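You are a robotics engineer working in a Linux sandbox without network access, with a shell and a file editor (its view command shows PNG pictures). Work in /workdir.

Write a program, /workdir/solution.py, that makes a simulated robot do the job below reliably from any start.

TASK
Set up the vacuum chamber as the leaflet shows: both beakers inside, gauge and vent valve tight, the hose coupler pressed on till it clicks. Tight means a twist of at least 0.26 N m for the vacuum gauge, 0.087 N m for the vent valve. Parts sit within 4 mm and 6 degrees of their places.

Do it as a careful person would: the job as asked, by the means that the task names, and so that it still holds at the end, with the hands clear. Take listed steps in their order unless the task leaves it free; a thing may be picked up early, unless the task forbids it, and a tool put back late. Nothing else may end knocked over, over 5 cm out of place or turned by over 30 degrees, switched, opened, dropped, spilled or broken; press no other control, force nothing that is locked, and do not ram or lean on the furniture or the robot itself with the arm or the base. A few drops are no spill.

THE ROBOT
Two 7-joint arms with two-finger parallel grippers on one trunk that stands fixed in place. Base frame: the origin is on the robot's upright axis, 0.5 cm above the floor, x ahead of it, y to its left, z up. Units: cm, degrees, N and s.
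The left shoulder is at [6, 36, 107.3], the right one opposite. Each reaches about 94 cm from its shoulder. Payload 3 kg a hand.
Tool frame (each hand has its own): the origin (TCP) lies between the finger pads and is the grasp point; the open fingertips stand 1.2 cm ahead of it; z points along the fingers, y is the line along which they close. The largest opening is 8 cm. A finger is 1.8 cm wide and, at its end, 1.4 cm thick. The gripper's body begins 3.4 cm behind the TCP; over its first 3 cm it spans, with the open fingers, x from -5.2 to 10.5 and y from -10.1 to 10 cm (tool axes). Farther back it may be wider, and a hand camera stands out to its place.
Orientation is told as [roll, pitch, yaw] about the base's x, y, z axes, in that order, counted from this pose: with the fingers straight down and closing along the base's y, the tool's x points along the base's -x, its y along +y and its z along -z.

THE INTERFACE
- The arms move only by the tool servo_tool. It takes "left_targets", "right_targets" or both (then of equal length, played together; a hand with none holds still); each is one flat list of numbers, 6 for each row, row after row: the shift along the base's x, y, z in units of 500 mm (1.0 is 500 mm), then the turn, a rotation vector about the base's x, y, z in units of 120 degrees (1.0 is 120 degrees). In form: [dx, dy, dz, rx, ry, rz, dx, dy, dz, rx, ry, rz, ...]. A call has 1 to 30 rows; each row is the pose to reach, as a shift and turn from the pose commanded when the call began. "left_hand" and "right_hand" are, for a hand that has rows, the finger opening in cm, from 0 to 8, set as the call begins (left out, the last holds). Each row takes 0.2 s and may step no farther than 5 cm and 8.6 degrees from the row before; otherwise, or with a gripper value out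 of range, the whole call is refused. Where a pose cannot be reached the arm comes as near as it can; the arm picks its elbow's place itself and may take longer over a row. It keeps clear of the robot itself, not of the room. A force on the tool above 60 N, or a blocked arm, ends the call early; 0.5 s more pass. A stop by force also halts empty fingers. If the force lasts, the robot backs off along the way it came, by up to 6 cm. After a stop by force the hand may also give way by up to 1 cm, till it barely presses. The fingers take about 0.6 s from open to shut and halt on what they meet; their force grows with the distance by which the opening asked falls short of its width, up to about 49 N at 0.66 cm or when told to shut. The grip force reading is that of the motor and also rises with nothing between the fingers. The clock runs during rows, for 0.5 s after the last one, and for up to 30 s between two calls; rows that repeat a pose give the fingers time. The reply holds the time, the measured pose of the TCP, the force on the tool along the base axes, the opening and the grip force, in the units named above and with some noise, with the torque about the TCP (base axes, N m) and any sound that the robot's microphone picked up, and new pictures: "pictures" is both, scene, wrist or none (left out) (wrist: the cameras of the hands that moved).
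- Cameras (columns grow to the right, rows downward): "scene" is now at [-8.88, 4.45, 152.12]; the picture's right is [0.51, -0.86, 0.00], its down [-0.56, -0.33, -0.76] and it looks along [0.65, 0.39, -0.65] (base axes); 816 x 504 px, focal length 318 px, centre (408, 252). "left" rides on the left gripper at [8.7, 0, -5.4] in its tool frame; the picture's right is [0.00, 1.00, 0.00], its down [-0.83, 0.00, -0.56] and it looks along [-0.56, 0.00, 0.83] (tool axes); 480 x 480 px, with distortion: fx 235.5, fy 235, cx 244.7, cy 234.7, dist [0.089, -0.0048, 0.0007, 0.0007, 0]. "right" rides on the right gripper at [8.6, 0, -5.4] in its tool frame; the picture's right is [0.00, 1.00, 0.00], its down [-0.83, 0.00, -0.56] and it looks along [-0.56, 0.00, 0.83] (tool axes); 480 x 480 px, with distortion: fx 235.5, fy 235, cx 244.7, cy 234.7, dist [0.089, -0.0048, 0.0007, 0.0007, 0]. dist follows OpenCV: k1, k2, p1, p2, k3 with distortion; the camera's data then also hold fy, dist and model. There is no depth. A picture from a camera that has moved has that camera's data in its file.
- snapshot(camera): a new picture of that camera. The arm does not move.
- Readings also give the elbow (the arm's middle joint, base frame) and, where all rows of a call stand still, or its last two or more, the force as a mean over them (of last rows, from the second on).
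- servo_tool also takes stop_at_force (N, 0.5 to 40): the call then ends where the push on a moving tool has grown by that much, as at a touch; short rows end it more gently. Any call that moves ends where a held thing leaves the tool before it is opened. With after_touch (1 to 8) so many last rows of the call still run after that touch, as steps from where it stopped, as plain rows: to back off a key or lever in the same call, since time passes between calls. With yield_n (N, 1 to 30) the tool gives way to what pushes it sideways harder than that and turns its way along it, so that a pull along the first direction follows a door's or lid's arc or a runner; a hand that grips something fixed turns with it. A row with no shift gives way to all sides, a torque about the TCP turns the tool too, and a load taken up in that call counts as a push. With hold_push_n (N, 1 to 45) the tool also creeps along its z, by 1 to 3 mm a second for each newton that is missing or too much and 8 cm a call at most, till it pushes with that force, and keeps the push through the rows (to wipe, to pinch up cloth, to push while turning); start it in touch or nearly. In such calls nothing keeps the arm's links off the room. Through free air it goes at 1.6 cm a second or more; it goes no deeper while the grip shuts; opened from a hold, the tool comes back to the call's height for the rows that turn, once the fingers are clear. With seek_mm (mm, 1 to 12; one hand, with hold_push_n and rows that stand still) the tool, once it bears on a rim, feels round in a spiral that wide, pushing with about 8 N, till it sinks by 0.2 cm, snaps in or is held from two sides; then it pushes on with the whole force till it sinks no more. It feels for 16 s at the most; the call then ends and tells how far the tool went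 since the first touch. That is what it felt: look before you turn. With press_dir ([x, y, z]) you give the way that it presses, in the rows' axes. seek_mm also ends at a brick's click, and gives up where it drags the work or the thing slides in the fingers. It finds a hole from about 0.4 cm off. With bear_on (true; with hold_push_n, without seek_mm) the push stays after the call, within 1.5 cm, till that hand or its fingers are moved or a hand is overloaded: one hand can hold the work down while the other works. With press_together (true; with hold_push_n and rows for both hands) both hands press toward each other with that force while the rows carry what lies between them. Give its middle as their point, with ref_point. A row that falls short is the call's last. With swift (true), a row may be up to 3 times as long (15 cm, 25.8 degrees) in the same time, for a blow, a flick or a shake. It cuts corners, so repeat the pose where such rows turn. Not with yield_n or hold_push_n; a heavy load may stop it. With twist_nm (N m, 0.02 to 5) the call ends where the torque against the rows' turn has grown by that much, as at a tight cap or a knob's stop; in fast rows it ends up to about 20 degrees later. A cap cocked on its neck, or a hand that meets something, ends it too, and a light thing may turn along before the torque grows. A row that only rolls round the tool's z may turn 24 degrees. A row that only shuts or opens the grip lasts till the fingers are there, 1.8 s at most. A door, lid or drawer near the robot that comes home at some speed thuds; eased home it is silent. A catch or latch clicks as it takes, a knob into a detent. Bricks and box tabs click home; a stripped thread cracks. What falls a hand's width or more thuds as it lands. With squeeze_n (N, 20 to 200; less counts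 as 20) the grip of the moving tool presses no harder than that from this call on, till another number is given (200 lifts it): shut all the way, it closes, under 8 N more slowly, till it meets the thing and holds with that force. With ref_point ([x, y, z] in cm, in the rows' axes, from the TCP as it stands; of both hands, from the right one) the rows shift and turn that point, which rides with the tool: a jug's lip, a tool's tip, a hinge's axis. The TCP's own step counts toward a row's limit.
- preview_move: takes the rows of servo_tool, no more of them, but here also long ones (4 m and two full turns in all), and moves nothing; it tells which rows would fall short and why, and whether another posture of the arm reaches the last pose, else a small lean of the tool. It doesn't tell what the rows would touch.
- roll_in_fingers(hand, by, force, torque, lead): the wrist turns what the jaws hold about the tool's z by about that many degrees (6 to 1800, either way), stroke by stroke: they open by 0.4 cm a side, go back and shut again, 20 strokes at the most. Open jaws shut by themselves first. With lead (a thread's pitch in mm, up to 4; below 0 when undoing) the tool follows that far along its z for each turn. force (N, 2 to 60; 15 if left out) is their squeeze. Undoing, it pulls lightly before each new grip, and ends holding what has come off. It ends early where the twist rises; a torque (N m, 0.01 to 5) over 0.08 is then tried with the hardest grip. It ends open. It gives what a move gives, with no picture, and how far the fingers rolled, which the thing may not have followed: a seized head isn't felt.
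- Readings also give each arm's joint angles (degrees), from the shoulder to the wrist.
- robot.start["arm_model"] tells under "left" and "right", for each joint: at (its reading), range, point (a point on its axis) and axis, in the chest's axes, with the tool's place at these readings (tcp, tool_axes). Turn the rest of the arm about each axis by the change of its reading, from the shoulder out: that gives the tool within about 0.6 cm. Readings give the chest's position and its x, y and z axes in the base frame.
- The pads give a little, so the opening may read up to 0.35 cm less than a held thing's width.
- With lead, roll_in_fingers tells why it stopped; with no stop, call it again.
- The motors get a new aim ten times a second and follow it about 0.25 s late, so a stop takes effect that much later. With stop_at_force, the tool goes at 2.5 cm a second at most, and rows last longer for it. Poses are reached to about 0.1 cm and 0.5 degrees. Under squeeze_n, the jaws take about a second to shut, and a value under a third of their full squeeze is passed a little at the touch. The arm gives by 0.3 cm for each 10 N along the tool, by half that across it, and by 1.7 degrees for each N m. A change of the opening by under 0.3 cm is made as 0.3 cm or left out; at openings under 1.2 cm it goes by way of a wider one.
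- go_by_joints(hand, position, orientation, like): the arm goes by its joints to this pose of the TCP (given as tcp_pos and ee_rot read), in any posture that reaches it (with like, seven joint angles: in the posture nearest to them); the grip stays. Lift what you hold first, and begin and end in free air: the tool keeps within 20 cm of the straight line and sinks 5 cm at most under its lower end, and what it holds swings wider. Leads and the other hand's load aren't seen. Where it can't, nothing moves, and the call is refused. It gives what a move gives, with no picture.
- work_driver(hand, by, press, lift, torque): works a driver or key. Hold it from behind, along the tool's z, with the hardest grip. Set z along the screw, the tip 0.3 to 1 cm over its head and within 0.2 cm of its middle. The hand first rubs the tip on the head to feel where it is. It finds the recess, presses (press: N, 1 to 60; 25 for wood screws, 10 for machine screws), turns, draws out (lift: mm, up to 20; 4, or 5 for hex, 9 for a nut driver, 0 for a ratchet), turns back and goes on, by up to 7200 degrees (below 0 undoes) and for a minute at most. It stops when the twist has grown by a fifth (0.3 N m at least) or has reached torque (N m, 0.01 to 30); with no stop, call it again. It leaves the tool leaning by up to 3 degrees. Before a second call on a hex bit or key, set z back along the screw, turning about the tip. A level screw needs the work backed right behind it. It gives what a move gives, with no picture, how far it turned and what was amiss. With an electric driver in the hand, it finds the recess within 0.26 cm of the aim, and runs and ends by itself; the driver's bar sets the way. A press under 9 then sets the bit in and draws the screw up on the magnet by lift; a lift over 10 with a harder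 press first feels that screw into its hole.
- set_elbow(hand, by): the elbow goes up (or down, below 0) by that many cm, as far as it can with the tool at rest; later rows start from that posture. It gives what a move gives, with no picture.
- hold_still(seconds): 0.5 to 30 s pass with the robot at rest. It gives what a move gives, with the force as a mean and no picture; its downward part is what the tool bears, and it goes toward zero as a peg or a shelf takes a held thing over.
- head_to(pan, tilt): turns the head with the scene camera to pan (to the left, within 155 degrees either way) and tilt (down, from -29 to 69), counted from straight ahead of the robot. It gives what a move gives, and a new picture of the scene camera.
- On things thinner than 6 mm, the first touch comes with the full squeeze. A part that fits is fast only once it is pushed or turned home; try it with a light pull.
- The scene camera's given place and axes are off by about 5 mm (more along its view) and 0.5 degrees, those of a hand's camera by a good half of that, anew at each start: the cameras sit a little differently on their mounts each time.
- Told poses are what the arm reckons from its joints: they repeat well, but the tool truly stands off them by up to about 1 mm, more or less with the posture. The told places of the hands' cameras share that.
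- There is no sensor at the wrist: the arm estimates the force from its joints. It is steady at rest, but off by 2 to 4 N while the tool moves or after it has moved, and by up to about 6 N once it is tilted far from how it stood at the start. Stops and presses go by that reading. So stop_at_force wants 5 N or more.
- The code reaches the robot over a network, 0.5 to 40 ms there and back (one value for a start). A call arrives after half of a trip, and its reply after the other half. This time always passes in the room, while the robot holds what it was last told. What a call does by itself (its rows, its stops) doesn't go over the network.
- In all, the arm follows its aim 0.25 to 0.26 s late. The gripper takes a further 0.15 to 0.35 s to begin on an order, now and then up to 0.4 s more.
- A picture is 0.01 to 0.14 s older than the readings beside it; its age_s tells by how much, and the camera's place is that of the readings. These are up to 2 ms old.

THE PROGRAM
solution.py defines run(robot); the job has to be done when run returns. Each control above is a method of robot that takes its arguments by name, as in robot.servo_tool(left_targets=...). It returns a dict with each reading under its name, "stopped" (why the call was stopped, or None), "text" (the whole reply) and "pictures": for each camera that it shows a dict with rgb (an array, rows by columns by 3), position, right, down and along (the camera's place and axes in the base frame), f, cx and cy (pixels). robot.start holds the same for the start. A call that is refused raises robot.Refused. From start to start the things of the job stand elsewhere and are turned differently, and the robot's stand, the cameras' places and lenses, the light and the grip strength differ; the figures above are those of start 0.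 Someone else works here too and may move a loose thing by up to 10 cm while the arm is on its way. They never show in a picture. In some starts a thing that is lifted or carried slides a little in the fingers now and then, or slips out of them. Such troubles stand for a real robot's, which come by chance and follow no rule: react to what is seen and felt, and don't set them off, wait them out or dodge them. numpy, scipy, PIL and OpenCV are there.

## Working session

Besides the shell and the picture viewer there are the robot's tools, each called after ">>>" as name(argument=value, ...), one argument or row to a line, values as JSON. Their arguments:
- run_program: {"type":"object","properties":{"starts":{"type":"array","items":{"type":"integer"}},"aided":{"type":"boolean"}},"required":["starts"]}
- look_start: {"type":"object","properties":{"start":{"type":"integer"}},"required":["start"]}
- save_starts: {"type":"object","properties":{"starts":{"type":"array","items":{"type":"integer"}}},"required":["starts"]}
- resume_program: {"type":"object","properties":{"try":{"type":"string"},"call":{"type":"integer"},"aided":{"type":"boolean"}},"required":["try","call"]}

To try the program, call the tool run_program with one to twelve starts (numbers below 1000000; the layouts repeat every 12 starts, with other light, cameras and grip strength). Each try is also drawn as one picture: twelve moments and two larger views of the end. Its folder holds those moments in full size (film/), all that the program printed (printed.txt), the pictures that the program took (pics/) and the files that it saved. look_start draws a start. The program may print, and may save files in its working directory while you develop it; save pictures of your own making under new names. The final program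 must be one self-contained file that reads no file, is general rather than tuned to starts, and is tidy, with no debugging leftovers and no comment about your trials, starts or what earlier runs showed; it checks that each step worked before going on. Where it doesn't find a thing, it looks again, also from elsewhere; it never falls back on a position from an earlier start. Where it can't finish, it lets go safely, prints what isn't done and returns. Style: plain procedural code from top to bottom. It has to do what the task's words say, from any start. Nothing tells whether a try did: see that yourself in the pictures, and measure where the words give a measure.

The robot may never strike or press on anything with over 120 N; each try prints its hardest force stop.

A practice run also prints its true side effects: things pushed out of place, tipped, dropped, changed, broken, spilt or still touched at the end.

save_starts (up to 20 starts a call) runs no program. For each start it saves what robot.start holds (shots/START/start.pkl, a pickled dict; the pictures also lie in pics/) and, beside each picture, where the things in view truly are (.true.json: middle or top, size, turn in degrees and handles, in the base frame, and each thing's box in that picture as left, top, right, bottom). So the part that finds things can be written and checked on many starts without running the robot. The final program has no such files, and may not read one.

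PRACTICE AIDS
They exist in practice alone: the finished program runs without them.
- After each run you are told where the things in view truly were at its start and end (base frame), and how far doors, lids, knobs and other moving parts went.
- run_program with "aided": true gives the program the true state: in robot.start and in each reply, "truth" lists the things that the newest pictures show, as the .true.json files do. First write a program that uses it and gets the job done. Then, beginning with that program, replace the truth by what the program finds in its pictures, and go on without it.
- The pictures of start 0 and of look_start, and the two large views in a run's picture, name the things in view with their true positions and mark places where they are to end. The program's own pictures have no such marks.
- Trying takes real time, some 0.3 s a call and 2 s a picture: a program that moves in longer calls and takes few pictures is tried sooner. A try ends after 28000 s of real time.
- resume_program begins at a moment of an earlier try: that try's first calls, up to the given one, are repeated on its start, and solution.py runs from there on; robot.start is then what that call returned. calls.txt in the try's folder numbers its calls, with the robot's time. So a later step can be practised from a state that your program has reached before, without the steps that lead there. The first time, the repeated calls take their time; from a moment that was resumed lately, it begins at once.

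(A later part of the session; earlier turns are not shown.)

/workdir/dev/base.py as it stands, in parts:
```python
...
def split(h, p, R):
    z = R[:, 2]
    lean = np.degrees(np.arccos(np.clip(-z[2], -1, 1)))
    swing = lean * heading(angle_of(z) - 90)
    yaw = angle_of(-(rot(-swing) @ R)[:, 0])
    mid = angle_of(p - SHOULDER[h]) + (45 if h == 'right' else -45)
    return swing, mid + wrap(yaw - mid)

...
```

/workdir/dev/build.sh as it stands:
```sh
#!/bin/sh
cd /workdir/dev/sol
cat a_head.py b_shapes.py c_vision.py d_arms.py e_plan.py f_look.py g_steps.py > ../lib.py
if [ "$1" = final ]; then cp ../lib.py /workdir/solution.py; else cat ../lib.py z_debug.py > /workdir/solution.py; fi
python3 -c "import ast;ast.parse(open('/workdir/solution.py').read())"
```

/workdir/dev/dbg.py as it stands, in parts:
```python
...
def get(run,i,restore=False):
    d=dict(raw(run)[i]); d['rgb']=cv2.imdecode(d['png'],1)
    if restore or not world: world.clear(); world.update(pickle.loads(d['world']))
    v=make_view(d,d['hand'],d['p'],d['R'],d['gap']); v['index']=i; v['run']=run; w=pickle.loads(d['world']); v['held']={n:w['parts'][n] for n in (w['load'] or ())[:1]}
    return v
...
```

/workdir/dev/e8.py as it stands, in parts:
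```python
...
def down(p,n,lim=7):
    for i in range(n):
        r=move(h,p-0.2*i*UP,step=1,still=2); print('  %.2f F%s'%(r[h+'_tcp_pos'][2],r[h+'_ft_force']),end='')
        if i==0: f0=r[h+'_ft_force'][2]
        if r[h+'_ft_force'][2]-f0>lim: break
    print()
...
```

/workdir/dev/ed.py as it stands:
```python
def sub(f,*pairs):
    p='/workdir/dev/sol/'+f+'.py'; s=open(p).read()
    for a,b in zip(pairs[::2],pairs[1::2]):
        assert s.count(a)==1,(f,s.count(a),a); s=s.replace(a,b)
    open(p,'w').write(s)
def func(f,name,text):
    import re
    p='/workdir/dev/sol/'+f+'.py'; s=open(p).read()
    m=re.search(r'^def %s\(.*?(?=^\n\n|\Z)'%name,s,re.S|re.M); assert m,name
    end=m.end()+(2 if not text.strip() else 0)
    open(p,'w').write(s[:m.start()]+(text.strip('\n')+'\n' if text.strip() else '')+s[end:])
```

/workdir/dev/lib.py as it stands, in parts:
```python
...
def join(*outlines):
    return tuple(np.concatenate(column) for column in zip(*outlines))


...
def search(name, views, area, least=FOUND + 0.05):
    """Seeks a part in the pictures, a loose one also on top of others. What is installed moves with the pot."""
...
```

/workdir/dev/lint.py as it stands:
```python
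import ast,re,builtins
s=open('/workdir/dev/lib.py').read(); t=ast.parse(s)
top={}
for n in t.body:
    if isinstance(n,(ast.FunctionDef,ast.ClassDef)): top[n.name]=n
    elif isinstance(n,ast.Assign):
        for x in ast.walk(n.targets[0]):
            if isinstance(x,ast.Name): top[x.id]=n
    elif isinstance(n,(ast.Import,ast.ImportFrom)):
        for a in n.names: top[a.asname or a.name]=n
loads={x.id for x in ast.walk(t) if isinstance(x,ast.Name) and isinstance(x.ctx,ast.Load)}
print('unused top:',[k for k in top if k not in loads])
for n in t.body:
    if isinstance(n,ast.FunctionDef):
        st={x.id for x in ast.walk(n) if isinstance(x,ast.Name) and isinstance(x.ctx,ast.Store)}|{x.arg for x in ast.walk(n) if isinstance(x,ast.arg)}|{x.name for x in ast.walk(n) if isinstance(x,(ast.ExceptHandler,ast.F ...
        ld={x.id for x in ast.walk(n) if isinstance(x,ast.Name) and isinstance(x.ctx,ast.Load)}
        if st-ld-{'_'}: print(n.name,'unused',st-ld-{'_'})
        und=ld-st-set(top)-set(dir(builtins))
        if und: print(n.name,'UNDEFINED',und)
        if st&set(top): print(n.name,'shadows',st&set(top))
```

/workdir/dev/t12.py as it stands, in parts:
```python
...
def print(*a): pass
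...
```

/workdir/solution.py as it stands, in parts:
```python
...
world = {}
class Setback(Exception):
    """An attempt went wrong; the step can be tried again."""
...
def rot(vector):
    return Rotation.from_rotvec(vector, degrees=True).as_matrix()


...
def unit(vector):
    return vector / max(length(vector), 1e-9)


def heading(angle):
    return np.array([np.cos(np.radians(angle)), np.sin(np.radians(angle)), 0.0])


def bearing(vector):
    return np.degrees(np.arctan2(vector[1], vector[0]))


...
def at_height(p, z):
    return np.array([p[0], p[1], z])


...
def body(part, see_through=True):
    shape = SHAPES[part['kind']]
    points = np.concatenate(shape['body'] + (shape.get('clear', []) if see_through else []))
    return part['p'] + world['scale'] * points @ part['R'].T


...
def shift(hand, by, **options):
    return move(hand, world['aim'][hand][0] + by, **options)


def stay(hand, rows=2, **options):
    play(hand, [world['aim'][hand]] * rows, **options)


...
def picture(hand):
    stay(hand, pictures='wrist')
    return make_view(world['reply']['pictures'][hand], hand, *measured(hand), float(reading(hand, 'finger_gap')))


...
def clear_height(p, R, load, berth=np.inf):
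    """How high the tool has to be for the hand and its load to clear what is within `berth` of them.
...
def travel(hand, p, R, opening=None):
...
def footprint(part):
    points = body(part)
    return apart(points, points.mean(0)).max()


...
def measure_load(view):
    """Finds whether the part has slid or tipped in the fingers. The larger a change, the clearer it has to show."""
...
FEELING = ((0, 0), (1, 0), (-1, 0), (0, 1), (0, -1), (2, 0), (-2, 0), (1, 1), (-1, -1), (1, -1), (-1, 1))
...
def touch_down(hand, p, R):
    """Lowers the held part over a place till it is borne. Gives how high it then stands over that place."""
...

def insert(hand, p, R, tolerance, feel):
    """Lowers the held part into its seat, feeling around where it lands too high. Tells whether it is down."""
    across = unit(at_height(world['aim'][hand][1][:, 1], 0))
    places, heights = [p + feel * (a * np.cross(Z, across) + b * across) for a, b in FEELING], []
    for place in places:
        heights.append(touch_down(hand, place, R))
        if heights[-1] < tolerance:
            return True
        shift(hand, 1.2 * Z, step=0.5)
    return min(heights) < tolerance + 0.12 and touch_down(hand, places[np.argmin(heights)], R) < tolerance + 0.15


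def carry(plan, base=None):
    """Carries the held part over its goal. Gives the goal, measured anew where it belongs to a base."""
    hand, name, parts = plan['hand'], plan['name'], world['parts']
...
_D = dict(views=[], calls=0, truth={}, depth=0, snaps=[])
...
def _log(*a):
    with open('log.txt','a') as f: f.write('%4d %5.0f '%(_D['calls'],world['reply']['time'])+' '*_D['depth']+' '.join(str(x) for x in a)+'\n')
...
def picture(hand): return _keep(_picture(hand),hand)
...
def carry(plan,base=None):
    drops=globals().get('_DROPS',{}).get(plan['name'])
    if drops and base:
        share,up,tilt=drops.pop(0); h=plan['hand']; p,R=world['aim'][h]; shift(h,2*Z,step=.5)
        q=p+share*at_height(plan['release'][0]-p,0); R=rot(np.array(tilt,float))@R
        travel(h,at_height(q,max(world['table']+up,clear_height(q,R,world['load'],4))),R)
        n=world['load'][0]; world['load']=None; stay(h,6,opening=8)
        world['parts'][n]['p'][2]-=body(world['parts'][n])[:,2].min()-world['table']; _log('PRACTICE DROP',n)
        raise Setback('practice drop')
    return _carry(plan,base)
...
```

>>> run_program(
  starts=[77,102,107,108,109,110,111,112,115,116,117,118],
  aided=true,
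)

```text
start 77: the program ran to its end; ended at 1281 s after 562 calls; force stops 0; side effects: none; picture: runs/028_start77/film.png
truly, at the start (base frame, cm): vacuum pot middle [86.5, 2.0, 79.3], turned -77.0 degrees; cup carrier middle [65.3, 15.0, 78.6], turned -97.0 degrees; silicone beaker middle [60.4, 28.9, 78.1], turned -101.0 degrees; silicone beaker middle [82.1, 18.1, 78.1], turned 33.0 degrees; rim gasket middle [60.8, 45.4, 74.9], turned 76.0 degrees; chamber lid middle [65.4, -11.2, 77.1], turned -92.0 degrees; vacuum gauge middle [54.5, -24.5, 75.2], turned 148.0 degrees; vent valve middle [57.6, -45.6, 75.6], turned 16.0 degrees; hose coupler middle [66.0, -41.8, 78.1], turned -96.0 degrees; fittings holder middle [66.2, -35.0, 75.9], turned -96.0 degrees
truly, at the end (base frame, cm): vacuum pot middle [65.3, 11.3, 79.3], turned -75.0 degrees; cup carrier middle [65.5, 11.2, 79.1], turned 92.0 degrees; silicone beaker middle [65.7, 6.5, 79.1], turned -101.0 degrees; silicone beaker middle [65.4, 15.7, 79.1], turned 106.0 degrees; rim gasket middle [65.3, 11.3, 84.4], turned 80.0 degrees; chamber lid middle [65.2, 11.4, 87.6], turned -88.0 degrees; vacuum gauge middle [65.2, 11.4, 91.1], turned 75.0 degrees; vent valve middle [64.9, 17.4, 89.8], turned 100.0 degrees; hose coupler middle [65.9, 5.1, 90.8], turned -121.0 degrees
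Trying again: the first beaker has moved
The chamber is set up.
cpu 62 s, real 1598 s, 101 pictures

start 102: the program ran to its end; ended at 1236 s after 529 calls; force stops 0; side effects: none; picture: runs/028_start102/film.png
truly, at the start (base frame, cm): vacuum pot middle [86.4, -1.4, 79.3], turned -98.0 degrees; cup carrier middle [65.8, 22.8, 78.5], turned -100.0 degrees; silicone beaker middle [71.6, 4.9, 78.1], turned 20.0 degrees; silicone beaker middle [84.7, 18.3, 78.1], turned 56.0 degrees; rim gasket middle [72.3, 44.4, 74.8], turned 1.0 degrees; chamber lid middle [64.8, -10.6, 77.0], turned -88.0 degrees; vacuum gauge middle [62.3, -36.9, 75.1], turned -161.0 degrees; vent valve middle [55.9, -29.5, 75.5], turned -126.0 degrees; hose coupler middle [67.6, -42.6, 78.0], turned -89.0 degrees; fittings holder middle [66.9, -35.8, 75.8], turned -88.0 degrees; vacuum hose middle [93.1, -33.9, 75.3]
truly, at the end (base frame, cm): vacuum pot middle [67.3, 11.1, 79.3], turned -96.0 degrees; cup carrier middle [67.4, 11.0, 79.0], turned -88.0 degrees; silicone beaker middle [67.6, 6.4, 79.1], turned 8.0 degrees; silicone beaker middle [67.1, 15.7, 79.1], turned 103.0 degrees; rim gasket middle [67.4, 11.1, 84.3], turned 1.0 degrees; chamber lid middle [67.3, 11.2, 87.5], turned -87.0 degrees; vacuum gauge middle [67.3, 11.2, 91.0], turned -29.0 degrees; vent valve middle [67.0, 17.1, 89.8], turned 166.0 degrees; hose coupler middle [68.2, 5.3, 90.8], turned -74.0 degrees
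The chamber is set up.
cpu 58 s, real 1515 s, 96 pictures

start 107: the program ran to its end; ended at 1177 s after 510 calls; force stops 0; side effects: none; picture: runs/028_start107/film.png
truly, at the start (base frame, cm): vacuum pot middle [85.6, 8.5, 80.0], turned 179.0 degrees; cup carrier middle [60.6, 22.8, 79.3], turned 80.0 degrees; silicone beaker middle [84.0, 55.3, 78.8], turned -88.0 degrees; silicone beaker middle [83.6, 26.3, 78.8], turned -115.0 degrees; rim gasket middle [61.4, 53.7, 75.6], turned 115.0 degrees; chamber lid middle [64.4, -2.5, 77.8], turned -86.0 degrees; vacuum gauge middle [75.2, -41.3, 75.9], turned -124.0 degrees; vent valve middle [58.5, -29.0, 76.3], turned -48.0 degrees; hose coupler middle [68.5, -37.1, 78.8], turned -82.0 degrees; fittings holder middle [67.0, -30.4, 76.6], turned -82.0 degrees
truly, at the end (base frame, cm): vacuum pot middle [65.1, 20.0, 80.0], turned 177.0 degrees; cup carrier middle [65.3, 19.8, 79.8], turned 90.0 degrees; silicone beaker middle [65.4, 15.2, 79.8], turned -178.0 degrees; silicone beaker middle [65.4, 24.3, 79.8], turned -71.0 degrees; rim gasket middle [65.0, 20.0, 85.1], turned 109.0 degrees; chamber lid middle [64.9, 20.0, 88.3], turned -94.0 degrees; vacuum gauge middle [64.9, 20.0, 91.7], turned 176.0 degrees; vent valve middle [65.3, 26.0, 90.5], turned 163.0 degrees; hose coupler middle [65.0, 14.2, 91.5], turned -74.0 degrees
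The chamber is set up.
cpu 56 s, real 1478 s, 92 pictures

start 108: the program ran to its end; ended at 1545 s after 665 calls; force stops 0; side effects: none; picture: runs/028_start108/film.png
truly, at the start (base frame, cm): vacuum pot middle [78.7, 37.2, 78.7], turned 113.0 degrees; cup carrier middle [56.3, 40.8, 78.0], turned 91.0 degrees; silicone beaker middle [67.0, 54.8, 77.5], turned -79.0 degrees; silicone beaker middle [75.3, 60.6, 77.5], turned 159.0 degrees; rim gasket middle [52.8, 68.3, 74.3], turned 10.0 degrees; chamber lid middle [65.8, 10.9, 76.5], turned -72.0 degrees; vacuum gauge middle [60.4, -15.2, 74.6], turned -43.0 degrees; vent valve middle [59.1, -5.9, 75.0], turned -41.0 degrees; hose coupler middle [72.4, -17.8, 77.5], turned -85.0 degrees; fittings holder middle [71.2, -11.1, 75.3], turned -85.0 degrees; vacuum hose middle [94.7, 1.2, 74.7]
truly, at the end (base frame, cm): vacuum pot middle [60.3, 32.5, 78.7], turned 115.0 degrees; cup carrier middle [60.3, 32.6, 78.5], turned 92.0 degrees; silicone beaker middle [60.4, 37.2, 78.5], turned -78.0 degrees; silicone beaker middle [60.6, 27.9, 78.5], turned 73.0 degrees; rim gasket middle [60.3, 32.5, 83.8], turned 9.0 degrees; chamber lid middle [60.4, 32.6, 87.0], turned -89.0 degrees; vacuum gauge middle [60.4, 32.6, 90.4], turned -27.0 degrees; vent valve middle [60.3, 38.6, 89.2], turned 75.0 degrees; hose coupler middle [61.1, 26.7, 90.2], turned -89.0 degrees
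Trying again: the second beaker slipped out of the fingers
Trying again: the second beaker slipped out of the fingers
The chamber is set up.
cpu 86 s, real 1760 s, 135 pictures

start 109: the program ran to its end; ended at 1460 s after 639 calls; force stops 0; side effects: none; picture: runs/028_start109/film.png
truly, at the start (base frame, cm): vacuum pot middle [87.6, 8.5, 78.7], turned -82.0 degrees; cup carrier middle [64.9, 11.3, 78.0], turned 13.0 degrees; silicone beaker middle [74.2, 27.2, 77.5], turned -54.0 degrees; silicone beaker middle [81.8, 44.0, 77.5], turned 178.0 degrees; rim gasket middle [65.8, 42.9, 74.3], turned -78.0 degrees; chamber lid middle [70.3, -8.5, 76.5], turned -83.0 degrees; vacuum gauge middle [77.9, -39.8, 74.6], turned -21.0 degrees; vent valve middle [65.9, -24.5, 75.0], turned 81.0 degrees; hose coupler middle [76.5, -34.2, 77.5], turned -87.0 degrees
truly, at the end (base frame, cm): vacuum pot middle [67.2, 13.5, 78.7], turned -78.0 degrees; cup carrier middle [67.4, 13.5, 78.5], turned -85.0 degrees; silicone beaker middle [67.8, 9.0, 78.5], turned -39.0 degrees; silicone beaker middle [67.0, 17.9, 78.5], turned 177.0 degrees; rim gasket middle [67.2, 13.6, 83.8], turned -76.0 degrees; chamber lid middle [67.3, 13.7, 87.0], turned -86.0 degrees; vacuum gauge middle [67.3, 13.7, 90.4], turned -31.0 degrees; vent valve middle [66.9, 19.7, 89.2], turned 14.0 degrees; hose coupler middle [68.2, 7.4, 90.2], turned -121.0 degrees
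Trying again: the first beaker has moved
Trying again: the lid did not go into its place
Trying again: the valve slipped out of the fingers
The chamber is set up.
cpu 77 s, real 1806 s, 108 pictures

start 110: the program ran to its end; ended at 1230 s after 544 calls; force stops 0; side effects: none; picture: runs/028_start110/film.png
truly, at the start (base frame, cm): vacuum pot middle [86.8, 5.8, 79.6], turned -93.0 degrees; cup carrier middle [61.1, 15.4, 78.9], turned -173.0 degrees; silicone beaker middle [78.5, 22.0, 78.4], turned -22.0 degrees; silicone beaker middle [69.7, 35.7, 78.4], turned 14.0 degrees; rim gasket middle [65.7, 50.4, 75.2], turned 99.0 degrees; chamber lid middle [70.1, -10.8, 77.4], turned -79.0 degrees; vacuum gauge middle [66.0, -28.0, 75.5], turned 12.0 degrees; vent valve middle [79.0, -47.4, 75.9], turned 80.0 degrees; hose coupler middle [78.1, -36.4, 78.4], turned -71.0 degrees; fittings holder middle [75.7, -30.1, 76.2], turned -73.0 degrees
truly, at the end (base frame, cm): vacuum pot middle [67.2, 10.8, 79.6], turned -96.0 degrees; cup carrier middle [67.4, 10.8, 79.4], turned 90.0 degrees; silicone beaker middle [67.5, 15.3, 79.4], turned 8.0 degrees; silicone beaker middle [67.4, 6.1, 79.4], turned 15.0 degrees; rim gasket middle [67.1, 10.8, 84.7], turned 98.0 degrees; chamber lid middle [67.0, 10.8, 87.9], turned -95.0 degrees; vacuum gauge middle [67.0, 10.8, 91.4], turned -30.0 degrees; vent valve middle [67.5, 16.8, 90.1], turned 146.0 degrees; hose coupler middle [67.1, 5.0, 91.1], turned -75.0 degrees
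The chamber is set up.
cpu 59 s, real 1563 s, 92 pictures

start 111: the program ran to its end; ended at 1292 s after 552 calls; force stops 0; side effects: none; picture: runs/028_start111/film.png
truly, at the start (base frame, cm): vacuum pot middle [85.7, 3.6, 78.5], turned -84.0 degrees; cup carrier middle [63.2, 20.4, 77.8], turned 90.0 degrees; silicone beaker middle [85.2, 38.6, 77.3], turned 4.0 degrees; silicone beaker middle [81.5, 21.6, 77.3], turned -98.0 degrees; rim gasket middle [57.1, 45.8, 74.1], turned 85.0 degrees; chamber lid middle [67.0, -8.8, 76.3], turned -81.0 degrees; vacuum gauge middle [64.7, -26.4, 74.4], turned 158.0 degrees; vent valve middle [69.7, -44.4, 74.8], turned -66.0 degrees; hose coupler middle [74.8, -38.5, 77.3], turned -77.0 degrees; fittings holder middle [72.7, -32.0, 75.1], turned -77.0 degrees; vacuum hose middle [97.8, -23.4, 74.6]
truly, at the end (base frame, cm): vacuum pot middle [73.8, 10.1, 78.5], turned -83.0 degrees; cup carrier middle [74.1, 10.2, 78.3], turned 91.0 degrees; silicone beaker middle [74.2, 5.4, 78.3], turned -71.0 degrees; silicone beaker middle [73.9, 14.6, 78.3], turned -68.0 degrees; rim gasket middle [73.9, 10.1, 83.6], turned 100.0 degrees; chamber lid middle [73.9, 10.0, 86.8], turned -90.0 degrees; vacuum gauge middle [73.9, 10.0, 90.3], turned 164.0 degrees; vent valve middle [73.9, 16.0, 89.0], turned 80.0 degrees; hose coupler middle [74.4, 4.2, 90.0], turned -74.0 degrees
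Trying again: the pot met something
Trying again: the lid slipped out of the fingers
Trying again: the gauge slipped out of the fingers
The chamber is set up.
cpu 68 s, real 1528 s, 102 pictures

start 112: the program ran to its end; ended at 1258 s after 536 calls; force stops 0; side effects: none; picture: runs/028_start112/film.png
truly, at the start (base frame, cm): vacuum pot middle [83.3, 18.9, 79.5], turned -173.0 degrees; cup carrier middle [63.6, 21.4, 78.7], turned -85.0 degrees; silicone beaker middle [69.9, 7.7, 78.2], turned 150.0 degrees; silicone beaker middle [82.5, 36.1, 78.2], turned 42.0 degrees; rim gasket middle [62.8, 46.3, 75.0], turned -79.0 degrees; chamber lid middle [72.2, -8.7, 77.2], turned -80.0 degrees; vacuum gauge middle [61.8, -34.9, 75.3], turned 113.0 degrees; vent valve middle [68.1, -44.7, 75.7], turned -169.0 degrees; hose coupler middle [68.7, -38.9, 78.2], turned -86.0 degrees; fittings holder middle [67.7, -32.1, 76.0], turned -86.0 degrees
truly, at the end (base frame, cm): vacuum pot middle [64.1, 21.3, 79.5], turned -171.0 degrees; cup carrier middle [64.3, 21.4, 79.2], turned -88.0 degrees; silicone beaker middle [64.5, 16.8, 79.2], turned 134.0 degrees; silicone beaker middle [64.0, 26.0, 79.2], turned -37.0 degrees; rim gasket middle [64.1, 21.2, 84.5], turned -81.0 degrees; chamber lid middle [64.1, 21.1, 87.7], turned -88.0 degrees; vacuum gauge middle [64.1, 21.1, 91.2], turned 89.0 degrees; vent valve middle [63.8, 27.1, 89.9], turned 78.0 degrees; hose coupler middle [64.8, 14.8, 90.9], turned -121.0 degrees
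Trying again: the carrier has moved
Trying again: the first beaker slipped out of the fingers
The chamber is set up.
cpu 73 s, real 1569 s, 98 pictures

start 115: the program ran to its end; ended at 1316 s after 563 calls; force stops 0; side effects: none; picture: runs/028_start115/film.png
truly, at the start (base frame, cm): vacuum pot middle [84.3, 12.4, 79.6], turned 1.0 degrees; cup carrier middle [62.2, 13.6, 78.8], turned 163.0 degrees; silicone beaker middle [82.9, 27.6, 78.3], turned -54.0 degrees; silicone beaker middle [81.4, 48.7, 78.3], turned -37.0 degrees; rim gasket middle [62.6, 40.1, 75.1], turned -77.0 degrees; chamber lid middle [67.0, -13.6, 77.3], turned -84.0 degrees; vacuum gauge middle [71.3, -47.6, 75.4], turned -154.0 degrees; vent valve middle [63.1, -32.9, 75.8], turned 66.0 degrees; hose coupler middle [71.8, -39.8, 78.3], turned -89.0 degrees; fittings holder middle [71.1, -33.0, 76.1], turned -89.0 degrees
truly, at the end (base frame, cm): vacuum pot middle [65.8, 8.6, 79.6], turned -6.0 degrees; cup carrier middle [66.1, 8.6, 79.3], turned 86.0 degrees; silicone beaker middle [65.8, 3.9, 79.3], turned -115.0 degrees; silicone beaker middle [66.5, 13.1, 79.3], turned -97.0 degrees; rim gasket middle [65.8, 8.7, 84.6], turned -76.0 degrees; chamber lid middle [65.9, 8.7, 87.8], turned -94.0 degrees; vacuum gauge middle [65.9, 8.7, 91.3], turned -150.0 degrees; vent valve middle [66.4, 14.6, 90.0], turned 91.0 degrees; hose coupler middle [66.1, 2.5, 91.0], turned -105.0 degrees
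Trying again: the first beaker has moved
The chamber is set up.
cpu 83 s, real 1564 s, 107 pictures

start 116: the program ran to its end; ended at 1413 s after 625 calls; force stops 0; side effects: none; picture: runs/028_start116/film.png
truly, at the start (base frame, cm): vacuum pot middle [85.1, 28.2, 78.5], turned 14.0 degrees; cup carrier middle [63.6, 29.9, 77.8], turned -96.0 degrees; silicone beaker middle [89.3, 46.3, 77.3], turned -96.0 degrees; silicone beaker middle [81.4, 49.7, 77.3], turned -174.0 degrees; rim gasket middle [64.3, 55.9, 74.1], turned 109.0 degrees; chamber lid middle [75.0, 2.5, 76.3], turned -84.0 degrees; vacuum gauge middle [58.1, -22.6, 74.4], turned 4.0 degrees; vent valve middle [60.2, -14.1, 74.8], turned 29.0 degrees; hose coupler middle [70.9, -27.4, 77.3], turned -88.0 degrees; fittings holder middle [70.1, -20.6, 75.1], turned -88.0 degrees
truly, at the end (base frame, cm): vacuum pot middle [66.4, 22.2, 78.5], turned 14.0 degrees; cup carrier middle [66.4, 22.2, 78.3], turned -89.0 degrees; silicone beaker middle [66.3, 26.9, 78.3], turned -169.0 degrees; silicone beaker middle [66.4, 17.7, 78.3], turned -30.0 degrees; rim gasket middle [66.3, 22.3, 83.6], turned 107.0 degrees; chamber lid middle [66.2, 22.4, 86.8], turned -96.0 degrees; vacuum gauge middle [66.2, 22.4, 90.3], turned 174.0 degrees; vent valve middle [66.8, 28.3, 89.0], turned 88.0 degrees; hose coupler middle [66.2, 16.5, 90.0], turned -75.0 degrees
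Trying again: the carrier has moved
Trying again: the first beaker slipped out of the fingers
Trying again: the lid slipped out of the fingers
The chamber is set up.
cpu 85 s, real 1725 s, 114 pictures

start 117: the program ran to its end; ended at 1284 s after 545 calls; force stops 0; side effects: none; picture: runs/028_start117/film.png
truly, at the start (base frame, cm): vacuum pot middle [84.6, -2.1, 78.3], turned -87.0 degrees; cup carrier middle [64.7, 15.4, 77.6], turned -98.0 degrees; silicone beaker middle [62.3, 1.1, 77.1], turned 105.0 degrees; silicone beaker middle [81.7, 14.1, 77.1], turned 118.0 degrees; rim gasket middle [79.9, 36.5, 73.9], turned 97.0 degrees; chamber lid middle [61.6, -17.1, 76.1], turned -94.0 degrees; vacuum gauge middle [53.4, -32.1, 74.2], turned -14.0 degrees; vent valve middle [61.7, -54.4, 74.6], turned 85.0 degrees; hose coupler middle [59.7, -47.6, 77.1], turned -100.0 degrees; fittings holder middle [60.3, -40.8, 74.9], turned -100.0 degrees
truly, at the end (base frame, cm): vacuum pot middle [68.4, 5.5, 78.3], turned -85.0 degrees; cup carrier middle [68.4, 5.4, 78.1], turned -88.0 degrees; silicone beaker middle [68.8, 0.9, 78.1], turned 180.0 degrees; silicone beaker middle [68.3, 10.0, 78.1], turned 148.0 degrees; rim gasket middle [68.3, 5.5, 83.4], turned 99.0 degrees; chamber lid middle [68.2, 5.5, 86.6], turned -88.0 degrees; vacuum gauge middle [68.2, 5.5, 90.0], turned -31.0 degrees; vent valve middle [68.0, 11.5, 88.8], turned 39.0 degrees; hose coupler middle [68.8, -0.9, 89.8], turned -135.0 degrees; fittings holder middle [60.3, -40.8, 74.9], turned -100.0 degrees
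Trying again: a pose was out of reach
The chamber is set up.
cpu 58 s, real 1508 s, 100 pictures

start 118: the program ran to its end; ended at 1284 s after 553 calls; force stops 0; side effects: none; picture: runs/028_start118/film.png
truly, at the start (base frame, cm): vacuum pot middle [79.3, 33.0, 79.7], turned -49.0 degrees; cup carrier middle [54.9, 41.6, 79.0], turned -74.0 degrees; silicone beaker middle [68.0, 49.0, 78.5], turned -55.0 degrees; silicone beaker middle [81.3, 50.6, 78.5], turned -15.0 degrees; rim gasket middle [55.2, 69.8, 75.3], turned 62.0 degrees; chamber lid middle [62.7, 8.4, 77.5], turned -77.0 degrees; vacuum gauge middle [81.1, 15.3, 75.6], turned -159.0 degrees; vent valve middle [73.3, -21.2, 76.0], turned 172.0 degrees; hose coupler middle [71.3, -16.4, 78.5], turned -78.0 degrees; fittings holder middle [69.3, -9.9, 76.3], turned -78.0 degrees
truly, at the end (base frame, cm): vacuum pot middle [60.4, 31.4, 79.7], turned -46.0 degrees; cup carrier middle [60.6, 31.4, 79.5], turned -88.0 degrees; silicone beaker middle [61.0, 26.8, 79.5], turned -68.0 degrees; silicone beaker middle [60.5, 36.1, 79.5], turned -15.0 degrees; rim gasket middle [60.3, 31.4, 84.8], turned 61.0 degrees; chamber lid middle [60.2, 31.4, 88.0], turned -90.0 degrees; vacuum gauge middle [60.2, 31.4, 91.5], turned -33.0 degrees; vent valve middle [60.2, 37.4, 90.2], turned 146.0 degrees; hose coupler middle [60.7, 25.6, 91.2], turned -75.0 degrees
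Trying again: the valve slipped out of the fingers
Trying again: the valve slipped out of the fingers
The chamber is set up.
cpu 65 s, real 1638 s, 99 pictures
```

```bash
cd /workdir/dev; cut -c1-200 t12.out; ./lg 028 111 | grep -B12 -A16 "slide_pot RAISED" | cut -c1-190; ./lg 028 117 | grep -B8 -A6 "RAISED a pose" | cut -c1-190
```

```text
2 first beaker rest 1 [75. 24.] d15 a148 first l 2.4 | SLIDE | ASIDE secon l 3.5 | .. | SLIDE | secon l 2.6 k0 86s
6 second beaker rest 1 [89. 32.] d28 a-115 ASIDE gaske l 2.4 | FAIL there is no way to take the second beaker k2 10s
7 second beaker rest 1 [90.  9.] d24 a-41 FAIL there is no way to take the second beaker k1 13s
8 first beaker rest 1 [74. 36.] d16 a167 SLIDE | ASIDE first l 7.3 | ASIDE first l 4.8 | .. | ASIDE secon l 4.3 | secon l 2.4 k1 24s
9 first beaker rest 1 [89.  6.] d14 a37 first l 3.3 | FAIL there is no way to take the second beaker k2 21s
10 first beaker rest 1 [92. 48.] d20 a78 first l 2.3 | FAIL there is no way to take the second beaker k4 22s
10 gauge rest 2 [89. 14.] d34 a-46 FAIL there is no way to take the gauge k4 2s
first beaker 0.9666666666666667 [ 0  0 21  9 21  7  2]
second beaker 0.9666666666666667 [ 0 30  8 18  3  1]
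gauge 0.9833333333333333 [ 0 31 27  2]
valve 1.0 [ 0 14 40  6]
 77 211 refit -> True v[24, 25] carrier c[78.27 8.72 78.18] y-89 t0.3 m89 | err [-0.03 0.02 -0.12] y90.0 t0
 77 211 refit -> True v[24, 25] pot c[78.11 8.65 78.45] y0 t0.1 m92 | err [0.01 0.05 -0.05] y-84.0 t0
 77 211 seated -> True [array([0.17, 0.09, -0.02])]
 77 211 place_part -> True
 77 211 place_part first beaker
 77 211 pot_near ['left']
 77 211 slide_pot 
 81 218 refit -> True v[26, 27] pot c[78.1 8.64 78.44] y1 t0.1 m93 | err [0. 0.04 -0.06] y-84.0 t0
 81 218 first_in_reach -> left pot w0.5 o2.7 [69.93 10.66 82.22] yaw -103 lean 0 => [55.83 15.02 82.22] yaw -103 lean 0 cost 1.0/3.4 of 12
 84 226 refit -> True v[26, 27, 28] pot c[78.11 8.63 78.43] y1 t0.2 m89 | err [0.01 0.03 -0.07] y-84.0 t0
 86 232 take -> gap 0.43 hold [0.03 8.38 9.08] [143.22 109.03 0.39]
 87 232 ! stopped in row 11 (left hand): the force on the tool changed by as muc [65.62, 12.02, 82.28] F [-12.6, 6.4, 5.4] Tz -0.05
 87 235 slide_pot RAISED the pot met something
 87 235 pot_near RAISED the pot met something
 87 235 place_part RAISED the pot met something
 87 235 recover pot
 89 239 place_part first beaker
 89 239 pot_near ['left']
 89 239 pot_near -> True
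 93 250 refit -> True v[29, 30] first beaker c[85.14 38.57 77.22] y0 t0.1 m93 | err [-0.06 -0.03 -0.08] y4.0 t0
 93 250 seated -> False [array([11.24, 23.81, -0.99]), array([11.17, 33.02, -0.93])]
 93 250 first_in_reach -> left first beaker w5.2 o7.4 [85.14 38.57 80.43] yaw -14 lean 0 => [73.96 5.55 81.37] yaw -90 lean 0 cost 1.8/3.4 of 12
 96 262 refit -> True v[29, 30, 31] first beaker c[85.14 38.58 77.19] y0 t0.1 m94 | err [-0.06 -0.02 -0.11] y4.0 t0
 98 268 take -> gap 5.16 hold [0.02 -0.03 7.24] [-23.91 -178.19 -0.27]
 101 274 measure_load -> v32 hold [0.02 -0.02 7.24] [-23.91 -178.19 -0.24] first beaker c[69.51 5.47 93.63] y-74 t0.4 m67 | err [0.01 0.07 -0.07] y-71.0 t0
 101 274 refit -> True v[32] carrier c[73.99 10.17 78.18] y-88 t0.3 m79 | err [-0.01 -0.03 -0.12] y91.0 t0
 104 280 measure_load -> v33 hold [0.02 -0.03 7.24] [-23.91 -178.19 -0.25] first beaker c[74.54 5.51 89.65] y-74 t0.2 m77 | err [-0.06 0.01 -0.05] y-71.0 t0
 104 280 refit -> True v[32, 33] carrier c[73.99 10.19 78.19] y-88 t0.2 m83 | err [-0.01 -0.01 -0.11] y91.0 t0
 108 286 ! stopped in row 18 (left hand): the force on the tool changed by as muc [74.13, 5.52, 81.46] F [-1.3, 1.6, 2.2] Tz 0.07
 361 870 screw_in -> True
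 361 870 place_part valve
 366 882 refit -> True v[79, 80] valve c[61.7 -54.33 74.57] y-5 t90.0 m86 | err [0. 0.07 -0.03] y85.0 t90
 366 882 seated -> False [array([-6.04, -63.43, -12.13])]
 366 882 first_in_reach -> right valve w3.0 o5.2 [61.55 -55.93 74.83] yaw -95 lean 35 => [67.71 11.55 90.7] yaw -15 lean 55 cost 1.7/3.9 of 3
 369 894 refit -> True v[79, 80, 81] valve c[61.71 -54.37 74.57] y-4 t90.0 m78 | err [0.01 0.03 -0.03] y85.0 t90
 371 900 take -> gap 2.88 hold [3.18 0.04 2.51] [-94.41 -94.3 49.15]
 374 907 ! ['right hand out of reach, approached as far as the arm can: row 6 (row 6: joint 5, 6 at its end (1 is at the sh'] [65.53, -2.95, 97.22] F [-1.8, 0.3, 0.2] Tz 0.04
 374 909 place_part RAISED a pose was out of reach
 374 909 recover valve
 378 920 ! stopped in row 13 (right hand): the force on the tool changed by as mu [59.04, -13.99, 74.86] F [-1.5, -0.2, 1.0] Tz 0.02
 380 926 place_part valve
 383 935 go_by_joints [97.7, 57.9, -132.2, 143.0, 39.1, 85.2, -55.7] -> [6.2, -38.3, -22.0, 145.7, -13.9, 71.1, -6.7]
 387 951 refit -> True v[82, 83] valve c[60.64 -14.86 74.63] y-89 t89.7 m83 | err [-0.06 -0.06 0.03] y-90.0 t90
 387 951 seated -> False [array([-4.92, -26.33, -12.08])]
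```

```bash
cd /workdir/dev; ./lg 028 109 | grep -v '^ *[0-9]* [0-9]* !' | grep -B22 -A14 "RAISED the lid did not" | cut -c1-190
```

```text
 177 453 seated -> False [array([3.22, -22.05, -10.46])]
 177 453 first_in_reach -> right lid w2.4 o4.6 [70.33 -8.44 76.63] yaw 96 lean 0 => [67.11 13.61 87.09] yaw 95 lean 0 cost 0.6/2.0 of 6
 177 453 seated -> True [array([-0.04, 0.02, -0.07])]
 180 463 refit -> True v[52, 53, 54] lid c[70.31 -8.39 76.4] y-83 t0.0 m84 | err [0.01 0.11 -0.1] y-83.0 t0
 182 469 take -> gap 2.4 hold [-0.05 0.03 3.25] [179.99 -0.08 -0.86]
 185 475 measure_load -> v55 hold [0. 0.03 3.51] [-179.85 0.02 0.61] lid c[54.32 12.48 93.18] y-84 t0.5 m79 | err [-0.08 0.08 -0.02] y-85.0 t0
 185 475 refit -> True v[55] gasket c[67.08 13.67 83.68] y14 t0.1 m80 | err [-0.02 0.07 -0.12] y-79.0 t0
 188 481 measure_load -> v56 hold [0.01 0.04 3.49] [-179.84 0.03 0.56] lid c[67.1 13.64 89.57] y-84 t0.3 m81 | err [-0.1 0.14 -0.03] y-85.0 t0
 188 481 refit -> True v[55, 56] gasket c[67.06 13.67 83.68] y14 t0.0 m86 | err [-0.04 0.07 -0.12] y-79.0 t0
 189 482 seated -> True [array([-0.1 , 0.08, -0.08])]
 193 488 touch_down -> 0.44 off [-0.04 -0.01] F [2.2 0.1 -2.3] 
 197 493 touch_down -> 0.45 off [0.03 -0.] F [-0.4 -2.7 0.4] 
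 200 497 touch_down -> 0.91 off [0.04 0.1] F [1.5 1. -10.2] 
 204 503 touch_down -> 0.46 off [-0.04 -0.05] F [2.5 0.7 -9.6] 
 208 508 touch_down -> 0.44 off [-0.01 -0.02] F [0.8 -2.9 -0.4] 
 212 513 touch_down -> 0.80 off [-0. 0.05] F [1.3 1.8 -4.4] 
 215 518 touch_down -> 0.99 off [0.03 0.03] F [4. -0.5 -9.9] 
 219 524 touch_down -> 0.75 off [0.08 -0.01] F [5.7 2.2 -7.1] 
 222 528 touch_down -> 0.97 off [0.13 0.09] F [3.5 0.8 -8.3] 
 225 533 touch_down -> 1.10 off [-0.07 -0.01] F [0.6 0.8 -8.2] 
 228 538 touch_down -> 1.19 off [0.08 -0.03] F [3.2 -0.4 -10.6] 
 229 539 insert -> False off [-0.05 0.04 2.38] lid c[66.99 13.72 89.26] y-84 t0.2 m81 | err [-0.01 0.12 0.96] y-85.0 t0
 229 539 place_part RAISED the lid did not go into its place
 229 539 recover lid
 234 552 place_part lid
 234 552 seated -> True [array([-0.1 , 0.08, -0.08])]
 238 560 refit -> False v[57, 58] lid c[70.05 -6.65 77.82] y-89 t0.6 m81 | err [-0.05 0.15 1.32] y-90.0 t0
 238 560 search -> True lid c[70.14 -6.75 76.43] y-90 t0.0 m87 | err [0.04 0.05 -0.07] y-90.0 t0
 243 570 refit -> True v[59, 60] lid c[70.13 -6.76 76.43] y-90 t0.0 m89 | err [0.03 0.04 -0.07] y-90.0 t0
 243 570 seated -> False [array([3.07, -20.43, -10.45])]
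 243 570 first_in_reach -> right lid w2.4 o4.6 [70.13 -6.76 76.63] yaw 89 lean 0 => [67.06 13.67 87.08] yaw 95 lean 0 cost 0.6/2.0 of 4
 243 570 seated -> True [array([-0.1 , 0.08, -0.08])]
 246 579 refit -> True v[59, 60, 61] lid c[70.1 -6.72 76.41] y-90 t0.1 m85 | err [-0. 0.08 -0.09] y-90.0 t0
 248 586 take -> gap 2.4 hold [0.01 -0.01 3.13] [179.96 0.16 -0.22]
 251 592 measure_load -> v62 hold [0.01 -0. 3.11] [179.98 0.14 -0.22] lid c[54.28 12.55 93.47] y-84 t0.4 m78 | err [-0.02 0.05 -0.03] y-85.0 t0
 251 592 refit -> True v[62] gasket c[67.01 13.58 83.68] y14 t0.0 m83 | err [0.01 0.08 -0.12] y-76.0 t0
 254 596 measure_load -> v63 hold [0. 0.04 3.11] [179.98 0.12 -0.25] lid c[67.02 13.62 89.47] y-84 t0.2 m78 | err [-0.08 0.02 -0.03] y-85.0 t0
```

```bash
cd /workdir/dev; cat > td.py <<'EOF'
import glob,re,sys
for d in sorted(glob.glob('../runs/0*_start*')):
    if int(d[8:11])<int(sys.argv[1]): continue
    try: L=open(d+'/log.txt').read().split('\n')
    except: continue
    H=[];o=[]
    for l in L:
        m=re.search(r'touch_down -> (\S+)',l)
        if m: H.append(m.group(1))
        if ' take ->' in l: H=[]
        m=re.search(r'insert -> (\w+) off \[.*?\] (.*?) c\[',l)
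        if m and len(H)>1: o.append('%s %s %s'%(m.group(2),m.group(1)[0],' '.join(H)))
    if o: print(d[8:],' | '.join(o))
EOF
python3 td.py 21; ./tr 028 111 85 88 220; grep -h "stop_at_force': 30" ../runs/02[78]_*/trace.txt | sed 's/.* F\[/F[/; s/ T.*//' | tr '\n' ' '
```

```text
021_start72 coupler F 1.54 1.52 1.53 1.50 1.54 1.54 1.52 1.52 1.54 1.54 1.54
021_start74 coupler T 1.72 1.71 0.05
021_start83 gauge T 0.48 0.50 0.14
023_start85 coupler T 1.78 1.79 0.11
023_start90 valve T 0.44 0.41 0.46 0.46 0.47 -0.17
026_start94 coupler T 1.88 1.93 0.23
027_start98 coupler T 1.62 1.63 -0.01
028_start108 valve T 0.43 -0.02
028_start109 lid F 0.44 0.45 0.91 0.46 0.44 0.80 0.99 0.75 0.97 1.10 1.19 | coupler T 1.68 1.66 0.02
028_start77 coupler T 1.70 1.70 0.03
85 229.4 l n12 {stop_at_force:10} p[69.93,10.66,82.25] r[0.0,0.0,-103.6] F[-0.1,-0.3,1.1] T[0.09,0.06,0.14] g2.65  J[7,44,16,93,-16,45,-72]
86 232.0 l n8 {squeeze_n:200,left_hand:0.0} p[69.95,10.65,82.25] r[0.1,0.0,-104.2] F[0.7,-0.4,1.5] T[0.0,0.03,-0.29] g0.43  J[7,44,17,93,-16,45,-72]
87 234.7 l n20 {stop_at_force:30} p[65.62,12.02,82.28] r[0.0,-0.2,-103.7] F[-12.6,6.4,5.4] T[-0.3,0.11,-0.05] g0.43 row 11  J[5,37,17,105,-16,39,-71]
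88 237.3 l n5 {left_hand:1.53} p[65.62,12.02,82.28] r[0.1,-0.2,-103.7] F[1.6,-0.2,0.4] T[0.12,0.22,0.07] g1.54  J[5,37,17,105,-16,39,-71]
F[6.8, 0.0, 0.0] F[5.6, -0.2, -1.5] F[7.6, 1.1, 0.7] F[5.9, -6.6, -1.1] F[7.6, -4.2, 2.0] F[6.3, -4.4, 1.8] F[6.8, -4.9, 0.9] F[7.6, -0.7, 1.7] F[6.6, -2.3, 0.2] F[6.7, 2.2, -1.1] F[7.4, 3.8, 0.4] F[5.5, 5.1, 0.0] F[5.6, -1.7, 0.3] F[2.2, -10.0, 0.5] F[8.1, -5.5, -0.8] F[5.8, 3.2, 0.7] F[3.9, 1.0, 0.5] F[-2.2, 1.3, -3.5] F[-1.1, 0.9, -0.5] F[-1.1, 1.1, -1.2] F[2.4, -2.1, -1.2] F[1.6, -1.3, -2.6] F[4.0, -2.7, -1.2] F[2.9, -1.7, -1.5] F[7.0, 5.5, -0.1] F[6.1, 2.8, 1.0] F[0.6, 0.4, 1.0] F[-0.7, 0.3, -0.4] F[2.1, 1.4, -3.7] F[11.6, -3.0, 0.6] F[10.1, -4.0, 0.7] F[8.7, -3.0, 0.0] F[5.7, 3.3, 0.9] F[4.0, 2.7, -0.5] F[5.9, -2.9, 1.4] F[5.6, -3.6, 1.4] F[7.5, -3.7, 1.4] F[5.7, -3.8, 1.6] F[7.1, -0.1, 1.8] F[2.3, -1.3, -0.5] F[3.1, -2.1, -0.4] F[3.7, 1.7, 1.3] F[3.9, -1.3, -0.4] F[10.6, 1.0, 0.7] F[7.7, 2.6, 0.3] F[5.8, 0.2, 0.2] F[2.9, 0.3, 0.5] F[5.4, -0.4, -2.9] F[12.6, -4.1, -1.6] F[12.1, -3.1, 0.6] F[10.5, -2.9, 0.7] F[9.8, -7.7, 1.0] F[-12.6, 6.4, 5.4] F[1.4, -0.9, 0.3] F[-0.9, -1.9, 0.2] F[1.7, 0.8, -1.0] F[-0.5, 0.6, -2.5] F[1.1, 0.7, -3.4] F[4.5, 3.2, 1.1] F[6.5, 2.8, 1.0] F[7.6, 2.3, 1.5] F[9.6, -3.7, 0.5] F[0.9, -9.4, -1.8] F[10.9, -5.1, 0.1] F[12.5, 1.4, 0.0] F[12.6, 1.9, 1.1] F[-1.9, 2.0, -1.4] F[-0.1, 1.4, 0.4] F[-2.4, 0.4, -1.6] 
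```

```bash
cd /workdir/dev; cat > cb.py <<'EOF'
import glob,re,sys,numpy as np
np.set_printoptions(precision=2,suppress=True)
A=[]
for d in sorted(glob.glob('../runs/02[378]_start*')):
    L=open(d+'/log.txt').read().split('\n')
    e=lambda l:np.array(re.search(r'err \[(.*?)\]',l).group(1).split(),float)[:2]
    I=[i for i,l in enumerate(L) if 'measure_load' in l and 'coupler c' in l]
    if not I or 'snap' not in ''.join(L): continue
    i=I[-1]; y=np.radians(float(re.search(r'\] y(\S+)',L[i]).group(1))+90); Rm=np.array([[np.cos(y),np.sin(y)],[-np.sin(y),np.cos(y)]])
    pre=[l for l in L[:i] if 'refit' in l and 'coupler c' in l][-1]; fin=[l for l in L if 'refit' in l and 'coupler c' in l][-1]
    n=sum('touch_down' in l for l in L[i:]); pl=[l for l in L if 'first_in_reach' in l][-1]
    r=[*Rm@e(pre),*Rm@e(L[i]),*Rm@e(L[i+1]),*Rm@e(fin)]; A.append(r)
    if n>1: print(d[8:],n,np.array(r),re.search(r'-> (\w+)',pl).group(1),re.findall(r'yaw \S+ lean \d+',pl)[1],int(np.degrees(y)))
print(np.mean(A,0),np.std(A,0),len(A))
EOF
python3 cb.py
```

```text
023_start85 3 [ 0.    0.01 -0.09  0.09  0.05 -0.1  -0.01 -0.07] right yaw 132 lean 0 -27
027_start98 3 [ 0.07 -0.08  0.28 -0.01 -0.05 -0.09  0.05 -0.07] right yaw 34 lean 0 16
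028_start109 3 [ 0.02  0.09 -0.1   0.11  0.02 -0.06  0.03  0.03] right yaw 130 lean 0 -29
028_start77 3 [-0.02  0.09 -0.4   0.2  -0.11  0.12 -0.02  0.05] right yaw 130 lean 0 -29
[0.04 0.01 0.04 0.03 0.02 0.   0.03 0.  ] [0.05 0.05 0.14 0.07 0.07 0.06 0.05 0.05] 30
```

```bash
cd /workdir/dev; cat > slips.py <<'EOF'
import glob,re,numpy as np,sys
for d in sorted(glob.glob('../runs/0*_start*')):
    if int(d[8:11])<int(sys.argv[1]): continue
    try: L=open(d+'/log.txt').read().split('\n')
    except: continue
    T=[float(m.group(1)) for l in L for m in [re.search(r'explore -> T ([\d.]+)',l)] if m]
    if not T: continue
    for i,l in enumerate(L):
        m=re.search(r' pot c\[(.*?)\]',l)
        if m: pot=np.array(m.group(1).split(),float)
        if 'left the tool' in l and '] F' in l:
            p=np.array(eval(re.search(r'(\[[-\d., ]+\]) F',l).group(1))); name=re.search(r'the (.*) slipped',L[i+1]); name=name and name.group(1)
            land=None
            for m in L[i+1:i+60]:
                k=re.search(r'-> True .*%s c\[(.*?)\] y\S+ t(\d+)'%name,m)
                if k: land=np.array(k.group(1).split(),float); t=k.group(2); break
            print(d[8:11]+d[17:].rjust(4),name,'pot %.0f'%np.hypot(*(p-pot)[:2]),'h %.0f'%(p[2]-T[0]),*(('went %.0f'%np.hypot(*(land-p)[:2]),'pot %.0f'%np.hypot(*(land-pot)[:2]),'z %.1f'%(land[2]-T[0]),'tilt',t) if land is not None else ()))
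EOF
python3 slips.py 20
```

```text
020  53 second beaker pot 20 h 10 went 0 pot 20 z 4.0 tilt 0
020  62 second beaker pot 8 h 23 went 11 pot 16 z 2.3 tilt 85
020  62 second beaker pot 20 h 19 went 20 pot 40 z 2.3 tilt 85
020  62 lid pot 21 h 5 went 0 pot 21 z 3.0 tilt 0
020  66 second beaker pot 40 h 9 went 0 pot 40 z 4.0 tilt 0
021  77 carrier pot 18 h 10 went 0 pot 18 z 4.5 tilt 0
021  77 coupler pot 53 h 15
021  79 gauge pot 61 h 13 went 5 pot 57 z 1.1 tilt 90
021  80 first beaker pot 32 h 21 went 11 pot 41 z 2.3 tilt 85
023  77 coupler pot 53 h 16 went 6 pot 47 z 2.0 tilt 0
023  85 carrier pot 23 h 10 went 1 pot 23 z 4.5 tilt 0
023  85 first beaker pot 34 h 19 went 1 pot 35 z 4.0 tilt 0
023  85 gauge pot 55 h 4 went 1 pot 54 z 1.1 tilt 90
023  90 gauge pot 47 h 12 went 2 pot 48 z 1.1 tilt 90
023  90 valve pot 16 h 30 went 16 pot 26 z 2.4 tilt 180
023  90 valve pot 31 h 19 went 7 pot 29 z 1.2 tilt 72
023  94 carrier pot 18 h 24 went 4 pot 22 z 4.5 tilt 0
023  95 carrier pot 18 h 16 went 0 pot 18 z 4.5 tilt 0
023  95 second beaker pot 15 h 23 went 17 pot 31 z 2.3 tilt 85
023  95 valve pot 45 h 25
027 100 gasket pot 23 h 15 went 6 pot 22 z 0.8 tilt 0
027  77 carrier pot 18 h 17 went 1 pot 18 z 4.6 tilt 0
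027  77 first beaker pot 18 h 14 went 8 pot 12 z 2.5 tilt 87
027  99 first beaker pot 19 h 16 went 10 pot 19 z 2.3 tilt 85
027  99 first beaker pot 20 h 18 went 7 pot 27 z 2.3 tilt 85
027  99 first beaker pot 38 h 11 went 6 pot 44 z 4.0 tilt 0
027  99 valve pot 21 h 12
028 108 second beaker pot 16 h 17 went 6 pot 17 z 2.3 tilt 85
028 108 second beaker pot 18 h 13 went 2 pot 16 z 2.3 tilt 85
028 109 valve pot 22 h 7 went 7 pot 14 z 1.2 tilt 72
028 111 lid pot 20 h 17 went 0 pot 20 z 3.0 tilt 0
028 111 gauge pot 23 h 13 went 5 pot 27 z 1.1 tilt 90
028 112 first beaker pot 5 h 17 went 0 pot 5 z 5.0 tilt 0
028 116 first beaker pot 14 h 20 went 10 pot 23 z 2.3 tilt 85
028 116 lid pot 22 h 13 went 0 pot 21 z 3.0 tilt 0
028 118 valve pot 34 h 8 went 8 pot 26 z 1.2 tilt 72
028 118 valve pot 21 h 9 went 2 pot 19 z 1.4 tilt 86
```

```bash
cd /workdir/dev; python3 - <<'EOF'
from ed import *
func('g_steps','insert','''
def insert(hand, p, R, tolerance, feel):
    """Lowers the held part into its seat, feeling around where it lands too high. Tells whether it is down."""
    name, across = world['load'][0], unit(at_height(world['aim'][hand][1][:, 1], 0))
    places, heights = [p + feel * (a * np.cross(Z, across) + b * across) for a, b in FEELING], []
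    for place in places:
        if touch_down(hand, place, R) > tolerance and name == 'lid':
            measure_load(picture(hand))
        heights.append(world['parts'][name]['p'][2] - p[2])
        if heights[-1] < tolerance:
            return True
        shift(hand, 1.2 * Z, step=0.5)
    return min(heights) < tolerance + 0.12 and touch_down(hand, places[np.argmin(heights)], R) < tolerance + 0.15
''')
sub('z_debug',"""    drops=globals().get('_DROPS',{}).get(plan['name'])
    if drops and base:
        share,up,tilt=drops.pop(0); h=plan['hand']; p,R=world['aim'][h]; shift(h,2*Z,step=.5)
        q=p+share*at_height(plan['release'][0]-p,0); R=rot(np.array(tilt,float))@R
        travel(h,at_height(q,max(world['table']+up,clear_height(q,R,world['load'],4))),R)
        n=world['load'][0]; world['load']=None; stay(h,6,opening=8)
        world['parts'][n]['p'][2]-=body(world['parts'][n])[:,2].min()-world['table']; _log('PRACTICE DROP',n)
""","""    if '_SETS' in globals() and 'rng' not in _D:
        _D['rng']=np.random.default_rng(int(world['table']*1e4)); _D['drops']=list(_SETS[_D['rng'].integers(len(_SETS))])
    if base and plan['name'] in _D.get('drops',[]):
        _D['drops'].remove(plan['name']); h=plan['hand']; shift(h,2*Z,step=.5); rng=_D['rng']; q,R=plan['release']
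        off=rng.uniform(1.5,4+footprint(world['parts'][plan['name']]))*heading(bearing(world['aim'][h][0]-q)+rng.uniform(-60,60)); q=q+off
        travel(h,at_height(q,clear_height(q,R,world['load'],4)+2),R)
        n=world['load'][0]; world['load']=None; stay(h,6,opening=min(8,plan['width']+2))
        world['parts'][n]['p'][2]-=body(world['parts'][n])[:,2].min()-world['table']; _log('PRACTICE DROP',n,off)
""","raise Setback('practice drop')","raise Setback('practice drop '+n)")
EOF
./build.sh; python3 lint.py; python3 smoke.py | tail -1; cat >> ../solution.py <<'EOF'
_SETS=[('first beaker','second beaker','gasket'),('second beaker','gasket','lid'),('carrier','first beaker','lid'),('gasket','lid')]
_att0=attempts
def attempts(step,name):
    if name not in ('gauge','valve','coupler'): _att0(step,name,tries=7)
EOF
```

```text
unused top: ['run']
ok ['gasket', 'carrier', 'pot', 'holder', 'lid', 'first beaker', 'second beaker', 'coupler', 'gauge', 'valve'] []
```

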